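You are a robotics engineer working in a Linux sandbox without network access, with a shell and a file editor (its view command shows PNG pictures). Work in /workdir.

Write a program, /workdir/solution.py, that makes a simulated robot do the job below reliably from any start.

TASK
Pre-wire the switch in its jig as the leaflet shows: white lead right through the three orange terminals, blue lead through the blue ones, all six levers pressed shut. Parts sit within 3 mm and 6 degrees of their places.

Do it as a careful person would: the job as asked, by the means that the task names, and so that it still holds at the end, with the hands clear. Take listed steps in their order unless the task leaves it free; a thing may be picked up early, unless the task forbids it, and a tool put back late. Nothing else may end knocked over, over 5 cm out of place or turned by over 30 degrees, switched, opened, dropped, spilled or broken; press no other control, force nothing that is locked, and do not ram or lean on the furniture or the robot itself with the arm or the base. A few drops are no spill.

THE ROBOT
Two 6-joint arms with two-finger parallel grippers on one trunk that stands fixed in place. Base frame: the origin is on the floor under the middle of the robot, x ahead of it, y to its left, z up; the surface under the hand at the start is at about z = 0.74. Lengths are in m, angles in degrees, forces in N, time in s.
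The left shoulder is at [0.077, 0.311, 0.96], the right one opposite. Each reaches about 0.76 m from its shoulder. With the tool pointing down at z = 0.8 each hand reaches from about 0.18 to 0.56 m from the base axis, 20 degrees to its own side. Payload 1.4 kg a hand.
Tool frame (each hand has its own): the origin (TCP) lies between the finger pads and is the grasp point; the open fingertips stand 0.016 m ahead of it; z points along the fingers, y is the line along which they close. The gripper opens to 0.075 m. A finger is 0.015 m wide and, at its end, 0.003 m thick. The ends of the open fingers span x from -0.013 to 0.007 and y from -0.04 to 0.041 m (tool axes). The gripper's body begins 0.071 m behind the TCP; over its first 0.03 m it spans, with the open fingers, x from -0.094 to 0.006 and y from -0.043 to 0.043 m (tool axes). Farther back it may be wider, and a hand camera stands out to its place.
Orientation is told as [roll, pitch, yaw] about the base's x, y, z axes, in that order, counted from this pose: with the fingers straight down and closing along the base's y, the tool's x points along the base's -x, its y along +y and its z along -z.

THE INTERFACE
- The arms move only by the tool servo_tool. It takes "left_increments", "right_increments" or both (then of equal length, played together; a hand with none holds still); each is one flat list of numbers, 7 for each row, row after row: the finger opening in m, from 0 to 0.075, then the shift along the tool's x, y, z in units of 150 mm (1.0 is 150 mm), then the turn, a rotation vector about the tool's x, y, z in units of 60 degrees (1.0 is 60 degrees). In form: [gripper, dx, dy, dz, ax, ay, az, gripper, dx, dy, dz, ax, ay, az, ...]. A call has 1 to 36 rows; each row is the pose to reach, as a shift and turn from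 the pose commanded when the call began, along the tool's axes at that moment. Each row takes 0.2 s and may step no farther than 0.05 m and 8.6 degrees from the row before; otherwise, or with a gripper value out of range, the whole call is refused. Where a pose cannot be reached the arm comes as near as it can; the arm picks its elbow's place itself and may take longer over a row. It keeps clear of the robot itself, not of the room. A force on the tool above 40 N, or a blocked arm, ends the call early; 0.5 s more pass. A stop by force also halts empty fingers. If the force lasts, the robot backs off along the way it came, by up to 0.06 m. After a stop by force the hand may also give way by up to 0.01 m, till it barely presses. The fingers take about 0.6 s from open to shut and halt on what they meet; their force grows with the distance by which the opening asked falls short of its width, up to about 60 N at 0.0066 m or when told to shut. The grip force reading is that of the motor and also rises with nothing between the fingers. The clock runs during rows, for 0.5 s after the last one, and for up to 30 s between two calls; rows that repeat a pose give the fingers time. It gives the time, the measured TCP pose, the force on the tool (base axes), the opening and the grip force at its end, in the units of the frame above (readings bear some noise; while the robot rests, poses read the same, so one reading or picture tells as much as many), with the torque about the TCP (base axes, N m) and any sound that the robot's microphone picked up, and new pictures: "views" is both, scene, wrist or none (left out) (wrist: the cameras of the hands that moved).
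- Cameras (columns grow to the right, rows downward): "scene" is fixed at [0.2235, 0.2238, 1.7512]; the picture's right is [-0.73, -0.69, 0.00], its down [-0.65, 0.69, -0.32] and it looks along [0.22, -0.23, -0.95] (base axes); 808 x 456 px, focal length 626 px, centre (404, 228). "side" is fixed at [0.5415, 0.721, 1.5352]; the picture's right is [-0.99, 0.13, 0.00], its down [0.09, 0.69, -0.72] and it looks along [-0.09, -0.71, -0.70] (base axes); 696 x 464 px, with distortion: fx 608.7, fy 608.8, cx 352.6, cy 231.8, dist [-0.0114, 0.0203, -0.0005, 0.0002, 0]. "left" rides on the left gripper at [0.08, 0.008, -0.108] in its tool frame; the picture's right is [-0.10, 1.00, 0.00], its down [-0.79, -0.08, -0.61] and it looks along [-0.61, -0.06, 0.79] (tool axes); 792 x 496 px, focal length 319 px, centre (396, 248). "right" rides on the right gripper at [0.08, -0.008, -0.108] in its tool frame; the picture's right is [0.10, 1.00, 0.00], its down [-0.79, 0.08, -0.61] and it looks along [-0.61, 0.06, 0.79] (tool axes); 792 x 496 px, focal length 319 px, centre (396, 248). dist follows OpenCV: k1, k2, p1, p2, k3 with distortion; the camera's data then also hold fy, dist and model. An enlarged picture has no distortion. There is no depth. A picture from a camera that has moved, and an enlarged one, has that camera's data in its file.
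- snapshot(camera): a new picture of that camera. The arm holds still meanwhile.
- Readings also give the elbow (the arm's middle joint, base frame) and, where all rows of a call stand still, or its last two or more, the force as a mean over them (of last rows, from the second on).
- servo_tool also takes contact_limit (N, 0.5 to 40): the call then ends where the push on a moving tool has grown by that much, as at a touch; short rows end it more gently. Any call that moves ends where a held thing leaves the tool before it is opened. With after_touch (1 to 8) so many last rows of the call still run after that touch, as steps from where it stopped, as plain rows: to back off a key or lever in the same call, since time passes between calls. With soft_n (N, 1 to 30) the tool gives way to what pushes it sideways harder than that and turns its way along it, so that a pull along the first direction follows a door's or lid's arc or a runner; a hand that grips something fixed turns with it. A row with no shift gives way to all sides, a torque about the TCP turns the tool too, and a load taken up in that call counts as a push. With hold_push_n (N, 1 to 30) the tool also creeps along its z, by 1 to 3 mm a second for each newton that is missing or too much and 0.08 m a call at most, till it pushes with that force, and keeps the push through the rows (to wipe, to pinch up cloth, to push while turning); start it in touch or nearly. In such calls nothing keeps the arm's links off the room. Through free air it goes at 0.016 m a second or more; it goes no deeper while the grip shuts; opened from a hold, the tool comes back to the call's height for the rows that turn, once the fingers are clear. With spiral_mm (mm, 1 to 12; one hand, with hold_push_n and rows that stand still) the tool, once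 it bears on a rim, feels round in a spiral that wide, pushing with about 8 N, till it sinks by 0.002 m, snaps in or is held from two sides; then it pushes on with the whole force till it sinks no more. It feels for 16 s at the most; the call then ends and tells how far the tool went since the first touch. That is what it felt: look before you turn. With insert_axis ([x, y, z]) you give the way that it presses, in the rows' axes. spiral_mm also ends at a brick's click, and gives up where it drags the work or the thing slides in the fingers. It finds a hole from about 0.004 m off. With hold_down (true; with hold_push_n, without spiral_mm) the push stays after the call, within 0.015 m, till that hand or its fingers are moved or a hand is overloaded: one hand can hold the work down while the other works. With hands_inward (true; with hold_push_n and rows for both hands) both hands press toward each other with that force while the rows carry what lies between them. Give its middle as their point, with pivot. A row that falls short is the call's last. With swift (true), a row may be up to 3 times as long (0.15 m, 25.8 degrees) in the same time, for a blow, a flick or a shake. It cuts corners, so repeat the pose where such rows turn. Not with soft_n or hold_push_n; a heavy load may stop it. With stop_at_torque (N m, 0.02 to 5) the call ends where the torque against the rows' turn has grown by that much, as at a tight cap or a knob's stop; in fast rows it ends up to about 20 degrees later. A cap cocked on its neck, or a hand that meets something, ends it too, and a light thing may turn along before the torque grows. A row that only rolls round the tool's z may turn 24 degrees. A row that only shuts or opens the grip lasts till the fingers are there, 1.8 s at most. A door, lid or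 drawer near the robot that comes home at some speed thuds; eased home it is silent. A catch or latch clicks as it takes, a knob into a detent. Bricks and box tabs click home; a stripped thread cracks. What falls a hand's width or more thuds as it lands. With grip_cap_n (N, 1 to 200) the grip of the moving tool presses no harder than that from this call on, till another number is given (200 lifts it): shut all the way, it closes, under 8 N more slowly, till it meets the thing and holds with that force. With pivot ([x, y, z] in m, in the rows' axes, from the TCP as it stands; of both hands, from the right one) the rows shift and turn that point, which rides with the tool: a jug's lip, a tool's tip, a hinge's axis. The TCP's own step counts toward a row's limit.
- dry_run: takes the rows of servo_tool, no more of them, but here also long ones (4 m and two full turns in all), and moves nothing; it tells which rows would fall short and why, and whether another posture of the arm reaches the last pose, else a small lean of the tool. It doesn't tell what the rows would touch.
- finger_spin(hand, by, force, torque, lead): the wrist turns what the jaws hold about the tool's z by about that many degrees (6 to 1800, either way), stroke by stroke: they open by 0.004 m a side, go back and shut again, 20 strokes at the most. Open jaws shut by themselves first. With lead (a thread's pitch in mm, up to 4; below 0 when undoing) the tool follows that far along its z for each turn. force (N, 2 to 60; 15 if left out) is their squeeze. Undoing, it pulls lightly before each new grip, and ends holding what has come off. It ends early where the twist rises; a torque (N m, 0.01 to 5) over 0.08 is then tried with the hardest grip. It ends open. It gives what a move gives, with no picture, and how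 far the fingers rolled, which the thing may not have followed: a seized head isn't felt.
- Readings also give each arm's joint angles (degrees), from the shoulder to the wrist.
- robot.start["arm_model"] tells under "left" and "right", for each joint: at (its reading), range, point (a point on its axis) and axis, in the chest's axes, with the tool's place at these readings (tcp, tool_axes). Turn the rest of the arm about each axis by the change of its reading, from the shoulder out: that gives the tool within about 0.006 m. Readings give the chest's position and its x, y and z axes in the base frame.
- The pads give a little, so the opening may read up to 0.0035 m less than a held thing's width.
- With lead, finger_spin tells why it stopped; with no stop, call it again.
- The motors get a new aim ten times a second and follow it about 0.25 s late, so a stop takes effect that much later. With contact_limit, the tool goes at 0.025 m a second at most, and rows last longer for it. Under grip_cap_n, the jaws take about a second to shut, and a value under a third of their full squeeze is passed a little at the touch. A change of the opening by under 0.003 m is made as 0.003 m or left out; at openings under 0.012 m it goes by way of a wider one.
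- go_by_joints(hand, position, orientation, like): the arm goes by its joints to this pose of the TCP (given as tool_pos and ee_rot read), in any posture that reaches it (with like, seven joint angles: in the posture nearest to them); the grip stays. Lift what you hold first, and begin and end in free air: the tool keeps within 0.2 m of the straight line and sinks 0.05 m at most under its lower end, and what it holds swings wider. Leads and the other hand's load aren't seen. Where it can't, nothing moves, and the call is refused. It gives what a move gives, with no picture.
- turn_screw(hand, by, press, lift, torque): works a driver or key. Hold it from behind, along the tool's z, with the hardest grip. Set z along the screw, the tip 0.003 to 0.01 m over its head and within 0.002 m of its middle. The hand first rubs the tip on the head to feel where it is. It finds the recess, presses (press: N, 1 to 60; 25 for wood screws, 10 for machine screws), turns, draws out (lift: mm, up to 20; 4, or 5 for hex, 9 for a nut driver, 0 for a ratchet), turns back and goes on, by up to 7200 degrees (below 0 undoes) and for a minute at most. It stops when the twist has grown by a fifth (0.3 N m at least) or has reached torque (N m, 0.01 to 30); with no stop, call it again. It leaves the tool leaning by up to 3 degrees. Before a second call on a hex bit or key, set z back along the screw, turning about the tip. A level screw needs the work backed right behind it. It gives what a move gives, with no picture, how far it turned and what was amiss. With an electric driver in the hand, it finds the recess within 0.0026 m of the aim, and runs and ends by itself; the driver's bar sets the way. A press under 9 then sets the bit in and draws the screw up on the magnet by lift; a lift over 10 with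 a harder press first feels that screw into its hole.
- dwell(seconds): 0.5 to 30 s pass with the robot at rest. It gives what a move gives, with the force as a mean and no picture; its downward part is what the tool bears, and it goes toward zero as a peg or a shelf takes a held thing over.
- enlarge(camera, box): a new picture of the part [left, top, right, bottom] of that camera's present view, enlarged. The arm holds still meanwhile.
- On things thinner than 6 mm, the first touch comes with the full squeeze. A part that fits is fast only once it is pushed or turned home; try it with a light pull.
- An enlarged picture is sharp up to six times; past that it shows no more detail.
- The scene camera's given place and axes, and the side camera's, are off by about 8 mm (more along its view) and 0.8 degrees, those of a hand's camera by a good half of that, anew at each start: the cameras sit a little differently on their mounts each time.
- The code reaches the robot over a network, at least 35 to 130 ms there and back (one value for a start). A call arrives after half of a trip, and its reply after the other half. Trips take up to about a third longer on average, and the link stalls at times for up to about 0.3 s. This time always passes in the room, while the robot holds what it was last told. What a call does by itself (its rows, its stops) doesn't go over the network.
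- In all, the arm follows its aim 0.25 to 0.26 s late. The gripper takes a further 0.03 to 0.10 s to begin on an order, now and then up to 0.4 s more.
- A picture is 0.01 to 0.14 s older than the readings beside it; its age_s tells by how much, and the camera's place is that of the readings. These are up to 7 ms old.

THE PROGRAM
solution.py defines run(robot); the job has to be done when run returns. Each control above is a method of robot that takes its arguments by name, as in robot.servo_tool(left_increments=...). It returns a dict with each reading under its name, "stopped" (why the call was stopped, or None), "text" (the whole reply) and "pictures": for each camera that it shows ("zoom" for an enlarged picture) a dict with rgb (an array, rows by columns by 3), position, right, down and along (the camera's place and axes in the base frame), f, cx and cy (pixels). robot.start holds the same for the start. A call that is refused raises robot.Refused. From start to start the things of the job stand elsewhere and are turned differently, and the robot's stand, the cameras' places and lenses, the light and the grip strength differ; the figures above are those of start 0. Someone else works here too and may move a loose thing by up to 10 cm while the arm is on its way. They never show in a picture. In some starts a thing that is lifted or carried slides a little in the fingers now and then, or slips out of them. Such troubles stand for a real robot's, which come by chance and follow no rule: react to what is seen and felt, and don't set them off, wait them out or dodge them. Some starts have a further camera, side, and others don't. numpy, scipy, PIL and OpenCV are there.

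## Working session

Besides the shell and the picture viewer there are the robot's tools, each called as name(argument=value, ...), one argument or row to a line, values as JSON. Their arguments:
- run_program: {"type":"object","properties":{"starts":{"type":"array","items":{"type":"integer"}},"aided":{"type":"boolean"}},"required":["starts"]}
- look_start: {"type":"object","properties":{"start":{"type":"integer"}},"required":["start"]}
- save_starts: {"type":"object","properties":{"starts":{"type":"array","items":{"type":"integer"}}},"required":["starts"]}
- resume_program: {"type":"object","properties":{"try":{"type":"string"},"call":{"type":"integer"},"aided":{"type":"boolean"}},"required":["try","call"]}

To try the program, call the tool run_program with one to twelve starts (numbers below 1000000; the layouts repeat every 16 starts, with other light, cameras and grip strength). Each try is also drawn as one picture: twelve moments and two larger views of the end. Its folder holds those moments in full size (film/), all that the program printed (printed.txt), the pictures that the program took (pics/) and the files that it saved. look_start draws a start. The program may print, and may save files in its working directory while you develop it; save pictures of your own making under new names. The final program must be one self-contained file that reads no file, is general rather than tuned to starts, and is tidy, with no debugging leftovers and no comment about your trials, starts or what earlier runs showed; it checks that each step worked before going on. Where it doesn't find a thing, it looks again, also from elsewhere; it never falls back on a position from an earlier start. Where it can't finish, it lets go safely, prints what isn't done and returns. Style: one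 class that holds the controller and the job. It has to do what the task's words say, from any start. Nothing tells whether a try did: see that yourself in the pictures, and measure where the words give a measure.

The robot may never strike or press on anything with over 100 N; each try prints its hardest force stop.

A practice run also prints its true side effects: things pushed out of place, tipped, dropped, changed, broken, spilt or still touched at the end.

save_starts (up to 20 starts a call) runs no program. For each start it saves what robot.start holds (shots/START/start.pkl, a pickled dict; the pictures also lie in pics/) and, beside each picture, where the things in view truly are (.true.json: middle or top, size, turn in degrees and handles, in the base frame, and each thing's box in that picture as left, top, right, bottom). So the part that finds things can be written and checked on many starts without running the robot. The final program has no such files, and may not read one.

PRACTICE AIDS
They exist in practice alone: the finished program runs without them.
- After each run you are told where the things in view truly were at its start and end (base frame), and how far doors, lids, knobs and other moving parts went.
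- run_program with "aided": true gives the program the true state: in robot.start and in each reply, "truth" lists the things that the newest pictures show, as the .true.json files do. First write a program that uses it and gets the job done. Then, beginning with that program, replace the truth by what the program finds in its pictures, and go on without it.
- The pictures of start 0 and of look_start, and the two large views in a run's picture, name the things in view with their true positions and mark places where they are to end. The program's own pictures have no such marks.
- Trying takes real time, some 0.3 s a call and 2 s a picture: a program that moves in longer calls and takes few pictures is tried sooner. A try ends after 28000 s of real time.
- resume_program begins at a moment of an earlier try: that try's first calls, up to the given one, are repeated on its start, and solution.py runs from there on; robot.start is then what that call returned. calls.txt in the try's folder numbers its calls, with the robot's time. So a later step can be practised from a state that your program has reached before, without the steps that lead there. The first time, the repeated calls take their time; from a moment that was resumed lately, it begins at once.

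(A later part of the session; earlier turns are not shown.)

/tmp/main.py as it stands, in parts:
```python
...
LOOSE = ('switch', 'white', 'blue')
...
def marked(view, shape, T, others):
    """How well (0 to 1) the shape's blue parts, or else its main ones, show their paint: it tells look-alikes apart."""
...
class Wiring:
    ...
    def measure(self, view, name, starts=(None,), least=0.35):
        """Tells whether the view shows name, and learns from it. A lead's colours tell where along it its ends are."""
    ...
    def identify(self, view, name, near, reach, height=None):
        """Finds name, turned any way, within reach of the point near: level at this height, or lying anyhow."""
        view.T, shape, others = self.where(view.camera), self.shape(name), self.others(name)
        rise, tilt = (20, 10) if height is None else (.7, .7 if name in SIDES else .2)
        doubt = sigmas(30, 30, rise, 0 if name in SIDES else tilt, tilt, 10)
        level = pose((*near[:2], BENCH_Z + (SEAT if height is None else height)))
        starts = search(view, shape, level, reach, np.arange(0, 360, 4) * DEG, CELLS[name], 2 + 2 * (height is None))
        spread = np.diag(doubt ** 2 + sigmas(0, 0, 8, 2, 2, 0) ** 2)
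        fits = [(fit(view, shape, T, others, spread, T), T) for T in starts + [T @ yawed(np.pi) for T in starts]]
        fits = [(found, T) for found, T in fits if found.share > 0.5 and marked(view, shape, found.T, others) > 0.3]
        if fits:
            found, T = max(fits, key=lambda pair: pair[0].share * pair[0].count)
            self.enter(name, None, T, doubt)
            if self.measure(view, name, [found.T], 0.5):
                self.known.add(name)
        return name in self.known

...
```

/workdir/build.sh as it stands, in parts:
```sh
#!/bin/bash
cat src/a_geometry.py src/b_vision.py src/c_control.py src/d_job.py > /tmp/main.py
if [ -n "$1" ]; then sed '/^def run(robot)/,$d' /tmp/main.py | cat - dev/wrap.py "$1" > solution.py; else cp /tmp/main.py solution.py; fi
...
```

View /tmp/m.png

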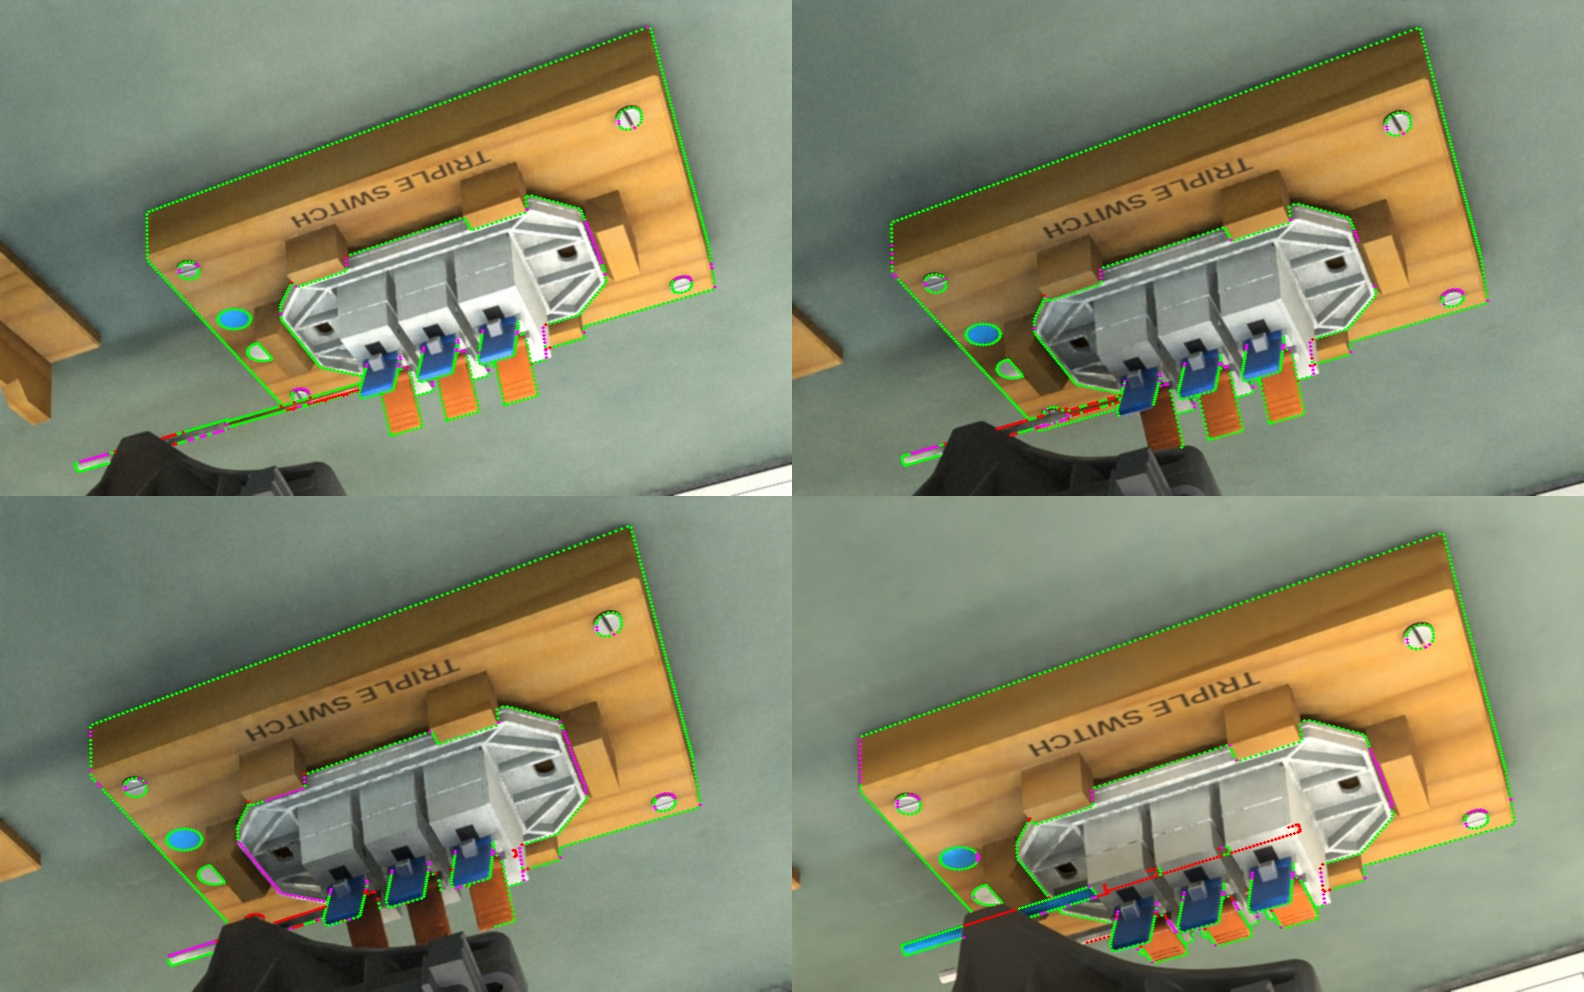

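```bash
cd /workdir && python3 - <<'E'
p='src/d_job.py'; s=open(p).read()
a='''        fits = [(found, T) for found, T in fits if found.share > 0.5 and marked(view, shape, found.T, others) > 0.3]
'''
b='''        least = 0.5 if name in LOOSE else 0.7
        fits = [(found, T) for found, T in fits if found.share > least and marked(view, shape, found.T, others) > 0.3]
'''
assert a in s; s=s.replace(a,b)
a="if self.measure(view, name, [found.T], 0.5):"; assert a in s
s=s.replace(a,"if self.measure(view, name, [found.T], least):")
open(p,'w').write(s)
E
./build.sh dev/stage.py; awk 'length>120' /tmp/main.py; rm -rf src_v8; cp -r src src_v8
```

```text
(no output)
```

run_program(
  starts=[331,332,333,334,335,344],
  aided=true,
)

```text
start 331: the program ran to its end; ended at 596 s after 333 calls; force stops 0; side effects: none; picture: runs/055_start331/film.png
truly, at the start (base frame, m): lever-terminal switch middle [0.395, 0.198, 0.754], turned 13.0 degrees; white bridge lead middle [0.452, -0.19, 0.765], turned -90.0 degrees; blue bridge lead middle [0.408, -0.19, 0.765], turned -90.0 degrees; grey bell push module middle [0.42, 0.39, 0.757], turned -90.0 degrees; white socket module middle [0.42, 0.335, 0.757], turned -90.0 degrees; cream switch module middle [0.42, 0.28, 0.757], turned -90.0 degrees; red pigtail middle [0.511, 0.384, 0.788], turned -90.0 degrees; brown pigtail middle [0.512, 0.352, 0.788], turned -90.0 degrees; third orange terminal lever middle [0.374, 0.203, 0.776], turned to 60.0 degrees (shut 0.0, open 60.0); white pigtail middle [0.512, 0.318, 0.788], turned -90.0 degrees; second orange terminal lever middle [0.393, 0.207, 0.776], turned to 60.0 degrees (shut 0.0, open 60.0); first orange terminal lever middle [0.412,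 0.211, 0.776], turned to 60.0 degrees (shut 0.0, open 60.0); blue pigtail middle [0.547, 0.383, 0.788], turned -90.0 degrees; third blue terminal lever middle [0.378, 0.184, 0.776], turned to 60.0 degrees (shut 0.0, open 60.0); green pigtail middle [0.547, 0.35, 0.788], turned -90.0 degrees; second blue terminal lever middle [0.397, 0.188, 0.776], turned to 60.0 degrees (shut 0.0, open 60.0)
truly, at the end (base frame, m): lever-terminal switch middle [0.475, 0.0, 0.772], turned -90.0 degrees; white bridge lead middle [0.486, -0.031, 0.781], turned -91.0 degrees; blue bridge lead middle [0.464, -0.031, 0.781], turned -91.0 degrees; grey bell push module middle [0.42, 0.39, 0.757], turned -90.0 degrees; white socket module middle [0.42, 0.335, 0.757], turned -90.0 degrees; cream switch module middle [0.42, 0.28, 0.757], turned -90.0 degrees; red pigtail middle [0.511, 0.384, 0.788], turned -90.0 degrees; brown pigtail middle [0.512, 0.352, 0.788], turned -90.0 degrees; white pigtail middle [0.512, 0.318, 0.788], turned -90.0 degrees; blue pigtail middle [0.547, 0.383, 0.788], turned -90.0 degrees; green pigtail middle [0.547, 0.35, 0.788], turned -90.0 degrees; black pigtail middle [0.548, 0.318, 0.788], turned -90.0 degrees; white face plate middle [0.44, 0.705, 0.757], turned -90.0 degrees; first blue terminal lever middle [0.462, -0.019, 0.787], turned to 0.0 degrees (shut 0.0, open 60.0); yellow pigtail middle [0.548, 0.286, 0.788], turned -90.0 degrees; second blue terminal lever middle [0.462, 0.0, 0.787], turned to 0.0 degrees (shut 0.0, open 60.0)
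truly, parts that move: third orange terminal lever turns from 0 (shut) to 60 (open) degrees: 60 at the start, 0 to 60 on the way, 0 at the end; second orange terminal lever turns from 0 (shut) to 60 (open) degrees: 60 at the start, 0 to 60 on the way, -0 at the end; first orange terminal lever turns from 0 (shut) to 60 (open) degrees: 60 at the start, 0 to 60 on the way, -0 at the end; third blue terminal lever turns from 0 (shut) to 60 (open) degrees: 60 at the start, 0 to 60 on the way, 0 at the end; second blue terminal lever turns from 0 (shut) to 60 (open) degrees: 60 at the start, 0 to 60 on the way, 0 at the end; first blue terminal lever turns from 0 (shut) to 60 (open) degrees: 60 at the start, 0 to 60 on the way, 0 at the end
Mishap: staged
Mishap: staged
Mishap: the white did not come between the fingers
Mishap: staged

start 332: the program ran to its end; ended at 568 s after 345 calls; force stops 0; side effects: none; picture: runs/055_start332/film.png
truly, at the start (base frame, m): lever-terminal switch middle [0.46, 0.137, 0.754], turned 90.0 degrees; white bridge lead middle [0.452, -0.24, 0.765], turned -90.0 degrees; blue bridge lead middle [0.408, -0.24, 0.765], turned -90.0 degrees; grey bell push module middle [0.42, 0.34, 0.757], turned -90.0 degrees; white socket module middle [0.42, 0.285, 0.757], turned -90.0 degrees; red pigtail middle [0.511, 0.334, 0.788], turned -90.0 degrees; brown pigtail middle [0.512, 0.302, 0.788], turned -90.0 degrees; cream switch module middle [0.42, 0.23, 0.757], turned -90.0 degrees; white pigtail middle [0.512, 0.268, 0.788], turned -90.0 degrees; blue pigtail middle [0.547, 0.333, 0.788], turned -90.0 degrees; green pigtail middle [0.547, 0.3, 0.788], turned -90.0 degrees; black pigtail middle [0.548,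 0.268, 0.788], turned -90.0 degrees; first orange terminal lever middle [0.45, 0.156, 0.776], turned to 60.0 degrees (shut 0.0, open 60.0); yellow pigtail middle [0.548, 0.236, 0.788], turned -90.0 degrees; white face plate middle [0.44, 0.655, 0.757], turned -90.0 degrees; first blue terminal lever middle [0.469, 0.156, 0.776], turned to 60.0 degrees (shut 0.0, open 60.0)
truly, at the end (base frame, m): lever-terminal switch middle [0.476, -0.049, 0.772], turned -90.0 degrees; white bridge lead middle [0.487, -0.08, 0.781], turned -90.0 degrees; blue bridge lead middle [0.465, -0.08, 0.781], turned -90.0 degrees; grey bell push module middle [0.42, 0.34, 0.757], turned -90.0 degrees; white socket module middle [0.42, 0.285, 0.757], turned -90.0 degrees; red pigtail middle [0.511, 0.334, 0.788], turned -90.0 degrees; cream switch module middle [0.42, 0.23, 0.757], turned -90.0 degrees; brown pigtail middle [0.512, 0.302, 0.788], turned -90.0 degrees; white face plate middle [0.44, 0.655, 0.757], turned -90.0 degrees; first blue terminal lever middle [0.462, -0.069, 0.787], turned to 0.0 degrees (shut 0.0, open 60.0); white pigtail middle [0.512, 0.268, 0.788], turned -90.0 degrees; blue pigtail middle [0.547, 0.333, 0.788], turned -90.0 degrees; second blue terminal lever middle [0.462, -0.05, 0.787], turned to 0.0 degrees (shut 0.0, open 60.0); first orange terminal lever middle [0.489, -0.069, 0.787], turned to -0.0 degrees (shut 0.0, open 60.0); green pigtail middle [0.547, 0.3, 0.788], turned -90.0 degrees; third blue terminal lever middle [0.462, -0.03, 0.787], turned to 0.0 degrees (shut 0.0, open 60.0)
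truly, parts that move: first orange terminal lever turns from 0 (shut) to 60 (open) degrees: 60 at the start, 0 to 60 on the way, -0 at the end; first blue terminal lever turns from 0 (shut) to 60 (open) degrees: 60 at the start, 0 to 60 on the way, 0 at the end; third orange terminal lever turns from 0 (shut) to 60 (open) degrees: 60 at the start, 0 to 60 on the way, 0 at the end; third blue terminal lever turns from 0 (shut) to 60 (open) degrees: 60 at the start, 0 to 60 on the way, 0 at the end; second orange terminal lever turns from 0 (shut) to 60 (open) degrees: 60 at the start, 0 to 60 on the way, -0 at the end; second blue terminal lever turns from 0 (shut) to 60 (open) degrees: 60 at the start, 0 to 60 on the way, 0 at the end
Mishap: staged
Mishap: staged

start 333: the program ran to its end; ended at 651 s after 378 calls; force stops 0; side effects: none; picture: runs/055_start333/film.png
truly, at the start (base frame, m): lever-terminal switch middle [0.453, 0.077, 0.754], turned -141.0 degrees; white bridge lead middle [0.502, -0.24, 0.765], turned -90.0 degrees; blue bridge lead middle [0.458, -0.24, 0.765], turned -90.0 degrees; grey bell push module middle [0.47, 0.34, 0.757], turned -90.0 degrees; white socket module middle [0.47, 0.285, 0.757], turned -90.0 degrees; cream switch module middle [0.47, 0.23, 0.757], turned -90.0 degrees; red pigtail middle [0.561, 0.334, 0.788], turned -90.0 degrees; brown pigtail middle [0.562, 0.302, 0.788], turned -90.0 degrees; white pigtail middle [0.562, 0.268, 0.788], turned -90.0 degrees; blue pigtail middle [0.597, 0.333, 0.788], turned -90.0 degrees; green pigtail middle [0.597, 0.3, 0.788], turned -90.0 degrees; white face plate middle [0.49, 0.655, 0.757], turned -90.0 degrees; black pigtail middle [0.598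, 0.268, 0.788], turned -90.0 degrees; yellow pigtail middle [0.598, 0.236, 0.788], turned -90.0 degrees; third blue terminal lever middle [0.462, 0.097, 0.776], turned to 60.0 degrees (shut 0.0, open 60.0); second blue terminal lever middle [0.447, 0.084, 0.776], turned to 60.0 degrees (shut 0.0, open 60.0)
truly, at the end (base frame, m): lever-terminal switch middle [0.525, -0.05, 0.772], turned -89.0 degrees; white bridge lead middle [0.536, -0.08, 0.781], turned -89.0 degrees; blue bridge lead middle [0.514, -0.081, 0.781], turned -90.0 degrees; grey bell push module middle [0.47, 0.34, 0.757], turned -90.0 degrees; white socket module middle [0.47, 0.285, 0.757], turned -90.0 degrees; cream switch module middle [0.47, 0.23, 0.757], turned -90.0 degrees; first blue terminal lever middle [0.512, -0.069, 0.787], turned to 0.0 degrees (shut 0.0, open 60.0); white face plate middle [0.49, 0.655, 0.757], turned -90.0 degrees; red pigtail middle [0.561, 0.334, 0.788], turned -90.0 degrees; second blue terminal lever middle [0.511, -0.05, 0.787], turned to 0.0 degrees (shut 0.0, open 60.0); brown pigtail middle [0.562, 0.302, 0.788], turned -90.0 degrees; first orange terminal lever middle [0.539, -0.069, 0.787], turned to -0.0 degrees (shut 0.0, open 60.0); third blue terminal lever middle [0.511, -0.03, 0.787], turned to 0.0 degrees (shut 0.0, open 60.0); white pigtail middle [0.562, 0.268, 0.788], turned -90.0 degrees; second orange terminal lever middle [0.539, -0.05, 0.787], turned to -0.0 degrees (shut 0.0, open 60.0); blue pigtail middle [0.597, 0.333, 0.788], turned -90.0 degrees
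truly, parts that move: third blue terminal lever turns from 0 (shut) to 60 (open) degrees: 60 at the start, 0 to 60 on the way, 0 at the end; second blue terminal lever turns from 0 (shut) to 60 (open) degrees: 60 at the start, 0 to 60 on the way, 0 at the end; first orange terminal lever turns from 0 (shut) to 60 (open) degrees: 60 at the start, 0 to 60 on the way, -0 at the end; first blue terminal lever turns from 0 (shut) to 60 (open) degrees: 60 at the start, 0 to 60 on the way, 0 at the end; second orange terminal lever turns from 0 (shut) to 60 (open) degrees: 60 at the start, 0 to 60 on the way, -0 at the end; third orange terminal lever turns from 0 (shut) to 60 (open) degrees: 60 at the start, 0 to 60 on the way, -0 at the end
Mishap: staged
Mishap: staged
Mishap: staged
Mishap: the blue did not come between the fingers

start 334: the program ran to its end; ended at 758 s after 424 calls; force stops 0; side effects: none; picture: runs/055_start334/film.png
truly, at the start (base frame, m): lever-terminal switch middle [0.451, 0.183, 0.754], turned 111.0 degrees; white bridge lead middle [0.452, -0.19, 0.765], turned -90.0 degrees; blue bridge lead middle [0.408, -0.19, 0.765], turned -90.0 degrees; grey bell push module middle [0.42, 0.39, 0.757], turned -90.0 degrees; white socket module middle [0.42, 0.335, 0.757], turned -90.0 degrees; cream switch module middle [0.42, 0.28, 0.757], turned -90.0 degrees; red pigtail middle [0.511, 0.384, 0.788], turned -90.0 degrees; brown pigtail middle [0.512, 0.352, 0.788], turned -90.0 degrees; white pigtail middle [0.512, 0.318, 0.788], turned -90.0 degrees; blue pigtail middle [0.547, 0.383, 0.788], turned -90.0 degrees; green pigtail middle [0.547, 0.35, 0.788], turned -90.0 degrees; first orange terminal lever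 middle [0.435, 0.197, 0.776], turned to 60.0 degrees (shut 0.0, open 60.0); black pigtail middle [0.548, 0.318, 0.788], turned -90.0 degrees; first blue terminal lever middle [0.453, 0.204, 0.776], turned to 60.0 degrees (shut 0.0, open 60.0); yellow pigtail middle [0.548, 0.286, 0.788], turned -90.0 degrees; second orange terminal lever middle [0.442, 0.179, 0.776], turned to 60.0 degrees (shut 0.0, open 60.0)
truly, at the end (base frame, m): lever-terminal switch middle [0.476, 0.0, 0.772], turned -90.0 degrees; white bridge lead middle [0.486, -0.03, 0.781], turned -91.0 degrees; blue bridge lead middle [0.464, -0.03, 0.781], turned -91.0 degrees; grey bell push module middle [0.42, 0.39, 0.757], turned -90.0 degrees; white socket module middle [0.42, 0.335, 0.757], turned -90.0 degrees; cream switch module middle [0.42, 0.28, 0.757], turned -90.0 degrees; red pigtail middle [0.511, 0.384, 0.788], turned -90.0 degrees; brown pigtail middle [0.512, 0.352, 0.788], turned -90.0 degrees; white pigtail middle [0.512, 0.318, 0.788], turned -90.0 degrees; blue pigtail middle [0.547, 0.383, 0.788], turned -90.0 degrees; green pigtail middle [0.547, 0.35, 0.788], turned -90.0 degrees; black pigtail middle [0.548, 0.318, 0.788], turned -90.0 degrees; white face plate middle [0.44, 0.705, 0.757], turned -90.0 degrees; first blue terminal lever middle [0.462, -0.019, 0.787], turned to 0.0 degrees (shut 0.0, open 60.0); yellow pigtail middle [0.548, 0.286, 0.788], turned -90.0 degrees; second blue terminal lever middle [0.462, 0.0, 0.787], turned to 0.0 degrees (shut 0.0, open 60.0)
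truly, parts that move: first orange terminal lever turns from 0 (shut) to 60 (open) degrees: 60 at the start, 0 to 60 on the way, -0 at the end; first blue terminal lever turns from 0 (shut) to 60 (open) degrees: 60 at the start, 0 to 60 on the way, 0 at the end; second orange terminal lever turns from 0 (shut) to 60 (open) degrees: 60 at the start, 0 to 60 on the way, -0 at the end; third orange terminal lever turns from 0 (shut) to 60 (open) degrees: 60 at the start, 0 to 60 on the way, 0 at the end; third blue terminal lever turns from 0 (shut) to 60 (open) degrees: 60 at the start, 0 to 60 on the way, 0 at the end; second blue terminal lever turns from 0 (shut) to 60 (open) degrees: 60 at the start, 0 to 60 on the way, 0 at the end
Mishap: staged
Mishap: stopped in row 11 (left hand): the held thing left the tool; the commanded pose is now the measured one
Mishap: staged
Mishap: staged

start 335: the program ran to its end; ended at 1480 s after 670 calls; force stops 0; side effects: none; picture: runs/055_start335/film.png
truly, at the start (base frame, m): lever-terminal switch middle [0.505, 0.174, 0.754], turned -124.0 degrees; white bridge lead middle [0.502, -0.19, 0.765], turned -90.0 degrees; blue bridge lead middle [0.458, -0.19, 0.765], turned -90.0 degrees; grey bell push module middle [0.47, 0.39, 0.757], turned -90.0 degrees; white socket module middle [0.47, 0.335, 0.757], turned -90.0 degrees; cream switch module middle [0.47, 0.28, 0.757], turned -90.0 degrees; red pigtail middle [0.561, 0.384, 0.788], turned -90.0 degrees; brown pigtail middle [0.562, 0.353, 0.788], turned -90.0 degrees; white pigtail middle [0.562, 0.318, 0.788], turned -90.0 degrees; blue pigtail middle [0.597, 0.384, 0.788], turned -90.0 degrees; green pigtail middle [0.597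, 0.35, 0.788], turned -90.0 degrees; third blue terminal lever middle [0.508, 0.195, 0.776], turned to 60.0 degrees (shut 0.0, open 60.0); black pigtail middle [0.598, 0.318, 0.788], turned -90.0 degrees; second blue terminal lever middle [0.497, 0.179, 0.776], turned to 60.0 degrees (shut 0.0, open 60.0); first blue terminal lever middle [0.486, 0.163, 0.776], turned to 60.0 degrees (shut 0.0, open 60.0); yellow pigtail middle [0.598, 0.286, 0.788], turned -90.0 degrees
truly, at the end (base frame, m): lever-terminal switch middle [0.526, 0.0, 0.772], turned -90.0 degrees; white bridge lead middle [0.538, -0.074, 0.772], turned -89.0 degrees; blue bridge lead middle [0.458, -0.19, 0.765], turned -90.0 degrees; grey bell push module middle [0.47, 0.39, 0.757], turned -90.0 degrees; white socket module middle [0.47, 0.335, 0.757], turned -90.0 degrees; cream switch module middle [0.47, 0.28, 0.757], turned -90.0 degrees; red pigtail middle [0.561, 0.384, 0.788], turned -90.0 degrees; brown pigtail middle [0.562, 0.353, 0.788], turned -90.0 degrees; white pigtail middle [0.562, 0.318, 0.788], turned -90.0 degrees; blue pigtail middle [0.597, 0.384, 0.788], turned -90.0 degrees; first blue terminal lever middle [0.516, -0.02, 0.794], turned to 60.0 degrees (shut 0.0, open 60.0); green pigtail middle [0.597, 0.35, 0.788], turned -90.0 degrees; white face plate middle [0.49, 0.705, 0.757], turned -90.0 degrees; black pigtail middle [0.598, 0.318, 0.788], turned -90.0 degrees; first orange terminal lever middle [0.535, -0.02, 0.794], turned to 60.0 degrees (shut 0.0, open 60.0); second blue terminal lever middle [0.516, 0.0, 0.794], turned to 60.0 degrees (shut 0.0, open 60.0)
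truly, parts that move: third blue terminal lever turns from 0 (shut) to 60 (open) degrees: 60 at the start, 60 to 60 on the way, 60 at the end; second blue terminal lever turns from 0 (shut) to 60 (open) degrees: 60 at the start, 60 to 60 on the way, 60 at the end; first blue terminal lever turns from 0 (shut) to 60 (open) degrees: 60 at the start, 60 to 60 on the way, 60 at the end; first orange terminal lever turns from 0 (shut) to 60 (open) degrees: 60 at the start, 60 to 60 on the way, 60 at the end; second orange terminal lever turns from 0 (shut) to 60 (open) degrees: 60 at the start, 60 to 60 on the way, 60 at the end; third orange terminal lever turns from 0 (shut) to 60 (open) degrees: 60 at the start, 59.9 to 60 on the way, 60 at the end
Mishap: staged
Mishap: staged
Mishap: the white did not come between the fingers
Mishap: the white did not come between the fingers
Mishap: the white did not come between the fingers
Mishap: the white did not come between the fingers
Mishap: the white did not come between the fingers
Mishap: the white did not come between the fingers
Mishap: the white did not come between the fingers
Mishap: the white did not come between the fingers
Mishap: the white did not come between the fingers
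Mishap: the white did not come between the fingers
Mishap: the white did not come between the fingers
Mishap: the white did not come between the fingers
Mishap: the white did not come between the fingers
Mishap: the white did not come between the fingers
Mishap: the white did not come between the fingers
Mishap: the white did not come between the fingers
Mishap: the white did not come between the fingers
Mishap: the white did not come between the fingers
Mishap: the white did not come between the fingers
Mishap: the white did not come between the fingers
Mishap: the white did not come between the fingers
Not done: thread the white lead
Not done: shut the levers on the white lead
Not done: thread the blue lead
Not done: shut the levers on the blue lead

start 344: the program ran to its end; ended at 1205 s after 593 calls; force stops 0; side effects: none; picture: runs/055_start344/film.png
truly, at the start (base frame, m): lever-terminal switch middle [0.496, 0.293, 0.754], turned 73.0 degrees; white bridge lead middle [0.502, -0.09, 0.765], turned -90.0 degrees; blue bridge lead middle [0.458, -0.09, 0.765], turned -90.0 degrees; grey bell push module middle [0.47, 0.49, 0.757], turned -90.0 degrees; white socket module middle [0.47, 0.435, 0.757], turned -90.0 degrees; cream switch module middle [0.47, 0.38, 0.757], turned -90.0 degrees; first orange terminal lever middle [0.493, 0.315, 0.776], turned to 60.0 degrees (shut 0.0, open 60.0); second orange terminal lever middle [0.487, 0.296, 0.776], turned to 60.0 degrees (shut 0.0, open 60.0); red pigtail middle [0.561, 0.484, 0.788], turned -90.0 degrees; brown pigtail middle [0.561, 0.453, 0.788], turned -90.0 degrees; third orange terminal lever middle [0.481, 0.277, 0.776], turned to 60.0 degrees (shut 0.0, open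 60.0); first blue terminal lever middle [0.511, 0.309, 0.776], turned to 60.0 degrees (shut 0.0, open 60.0); white pigtail middle [0.562, 0.418, 0.788], turned -90.0 degrees; second blue terminal lever middle [0.505, 0.291, 0.776], turned to 60.0 degrees (shut 0.0, open 60.0); third blue terminal lever middle [0.499, 0.272, 0.776], turned to 60.0 degrees (shut 0.0, open 60.0); blue pigtail middle [0.597, 0.484, 0.788], turned -90.0 degrees
truly, at the end (base frame, m): lever-terminal switch middle [0.525, 0.1, 0.772], turned -89.0 degrees; white bridge lead middle [0.539, 0.027, 0.773], turned -86.0 degrees; blue bridge lead middle [0.458, -0.09, 0.765], turned -90.0 degrees; white socket module middle [0.47, 0.435, 0.757], turned -90.0 degrees; grey bell push module middle [0.47, 0.49, 0.757], turned -90.0 degrees; cream switch module middle [0.47, 0.38, 0.757], turned -90.0 degrees; brown pigtail middle [0.561, 0.453, 0.788], turned -90.0 degrees; red pigtail middle [0.561, 0.484, 0.788], turned -90.0 degrees; white pigtail middle [0.562, 0.418, 0.788], turned -90.0 degrees; black pigtail middle [0.598, 0.418, 0.788], turned -90.0 degrees; yellow pigtail middle [0.598, 0.386, 0.788], turned -90.0 degrees
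truly, parts that move: first orange terminal lever turns from 0 (shut) to 60 (open) degrees: 60 at the start, 60 to 60 on the way, 60 at the end; second orange terminal lever turns from 0 (shut) to 60 (open) degrees: 60 at the start, 60 to 60 on the way, 60 at the end; third orange terminal lever turns from 0 (shut) to 60 (open) degrees: 60 at the start, 60 to 60 on the way, 60 at the end; first blue terminal lever turns from 0 (shut) to 60 (open) degrees: 60 at the start, 60 to 60 on the way, 60 at the end; second blue terminal lever turns from 0 (shut) to 60 (open) degrees: 60 at the start, 60 to 60 on the way, 60 at the end; third blue terminal lever turns from 0 (shut) to 60 (open) degrees: 60 at the start, 60 to 60 on the way, 60 at the end
Mishap: staged
Mishap: staged
Mishap: the white did not come between the fingers
Mishap: the white did not come between the fingers
Mishap: the white did not come between the fingers
Mishap: the white did not come between the fingers
Mishap: the white did not come between the fingers
Mishap: the white did not come between the fingers
Mishap: the white did not come between the fingers
Mishap: the white did not come between the fingers
Mishap: the white did not come between the fingers
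Mishap: the white did not come between the fingers
Mishap: the white did not come between the fingers
Mishap: the white did not come between the fingers
Mishap: the white did not come between the fingers
Mishap: the white did not come between the fingers
Mishap: the white did not come between the fingers
Mishap: the white did not come between the fingers
Mishap: the white did not come between the fingers
Mishap: the white did not come between the fingers
Mishap: the white did not come between the fingers
Mishap: the white did not come between the fingers
Mishap: the white did not come between the fingers
Not done: thread the white lead
Not done: shut the levers on the white lead
Not done: thread the blue lead
Not done: shut the levers on the blue lead
```

```bash
cd /workdir && ls runs | tail -12 && ls runs/055_start335 | head -50 && wc -l src/*.py && cat dev/stage.py
```

```text
054_start303
054_start308
054_start310
054_start402
054_start408
054_start424
055_start331
055_start332
055_start333
055_start334
055_start335
055_start344
calls.txt
dbg.txt
film
film.png
pics
printed.txt
solution.py
v001.jpg
v002.jpg
v003.jpg
v004.jpg
v005.jpg
v006.jpg
v007.jpg
v008.jpg
v009.jpg
v010.jpg
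v011.jpg
v012.jpg
v013.jpg
v014.jpg
v015.jpg
v016.jpg
v017.jpg
v018.jpg
v019.jpg
v020.jpg
v021.jpg
v022.jpg
v023.jpg
v024.jpg
v025.jpg
v026.jpg
v027.jpg
v028.jpg
v029.jpg
v030.jpg
v031.jpg
v032.jpg
v033.jpg
v034.jpg
v035.jpg
v036.jpg
v037.jpg
v038.jpg
v039.jpg
v040.jpg
v041.jpg
v042.jpg
v043.jpg
  275 src/a_geometry.py
  195 src/b_vision.py
  436 src/c_control.py
  522 src/d_job.py
 1428 total
class X(Dbg):
    def __init__(self, robot):
        super().__init__(robot)
        self.rng = np.random.default_rng(int(abs(sum(robot.start['left_joint angles']) * 1000 + robot.start['right_tool_pos'][0] * 1e4)))
        self.stage = {n: self.rng.choice(k) for n, k in STAGES.items()}; self.say('STAGED', self.stage)
    def due(self, hand, kind):
        name = self.load(hand)
        if name and self.stage.get(name) == kind: self.stage[name] = None; return True
    def drop(self, hand):
        self.say('STAGED drop', self.load(hand), self.where(self.load(hand))[:3, 3] * 1000)
        self.fingers(hand, min(self.arms[hand].opening + .01, WIDE)); self.robot.dwell(seconds=1)
        if self.load(hand) in SIDES and self.inside(self.load(hand), -3): self.move(hand, backed(self.where(hand), .012))
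        self.fingers(hand, 0); raise Mishap('staged')
    def lift(self, name, hand):
        if self.due(hand, 'lift'): self.move(hand, raised(self.where(hand), self.rng.uniform(.01, .04))); self.drop(hand)
        super().lift(name, hand)
    def travel(self, hand, goal):
        if self.due(hand, 'way'):
            path = self.path_over(hand, goal, LOW_Z); self.follow(hand, path[:int(len(path) * self.rng.uniform(.3, .8)) + 1], False); self.drop(hand)
        super().travel(hand, goal)
        if self.due(hand, 'end'): self.drop(hand)
    def settle(self, hand, *a):
        if self.due(hand, 'low'): self.drop(hand)
        super().settle(hand, *a)
    def watch(self, name, hand, *a):
        ok = super().watch(name, hand, *a); d = self.tip(name)[0]
        if -8 < d < 3 and self.due(hand, 'mouth') or d > 6 and self.due(hand, 'in') or d > 22 and self.due(hand, 'deep'): self.drop(hand)
        return ok
def run(robot):
    w = X(robot)
    try: w.work()
    finally: w.flush()
STAGES = {'switch': ['way', 'end', 'low', 'none'], 'white': ['lift', 'way', 'end', 'mouth', 'in'], 'blue': ['lift', 'way', 'end', 'mouth', 'in', 'deep']}
```

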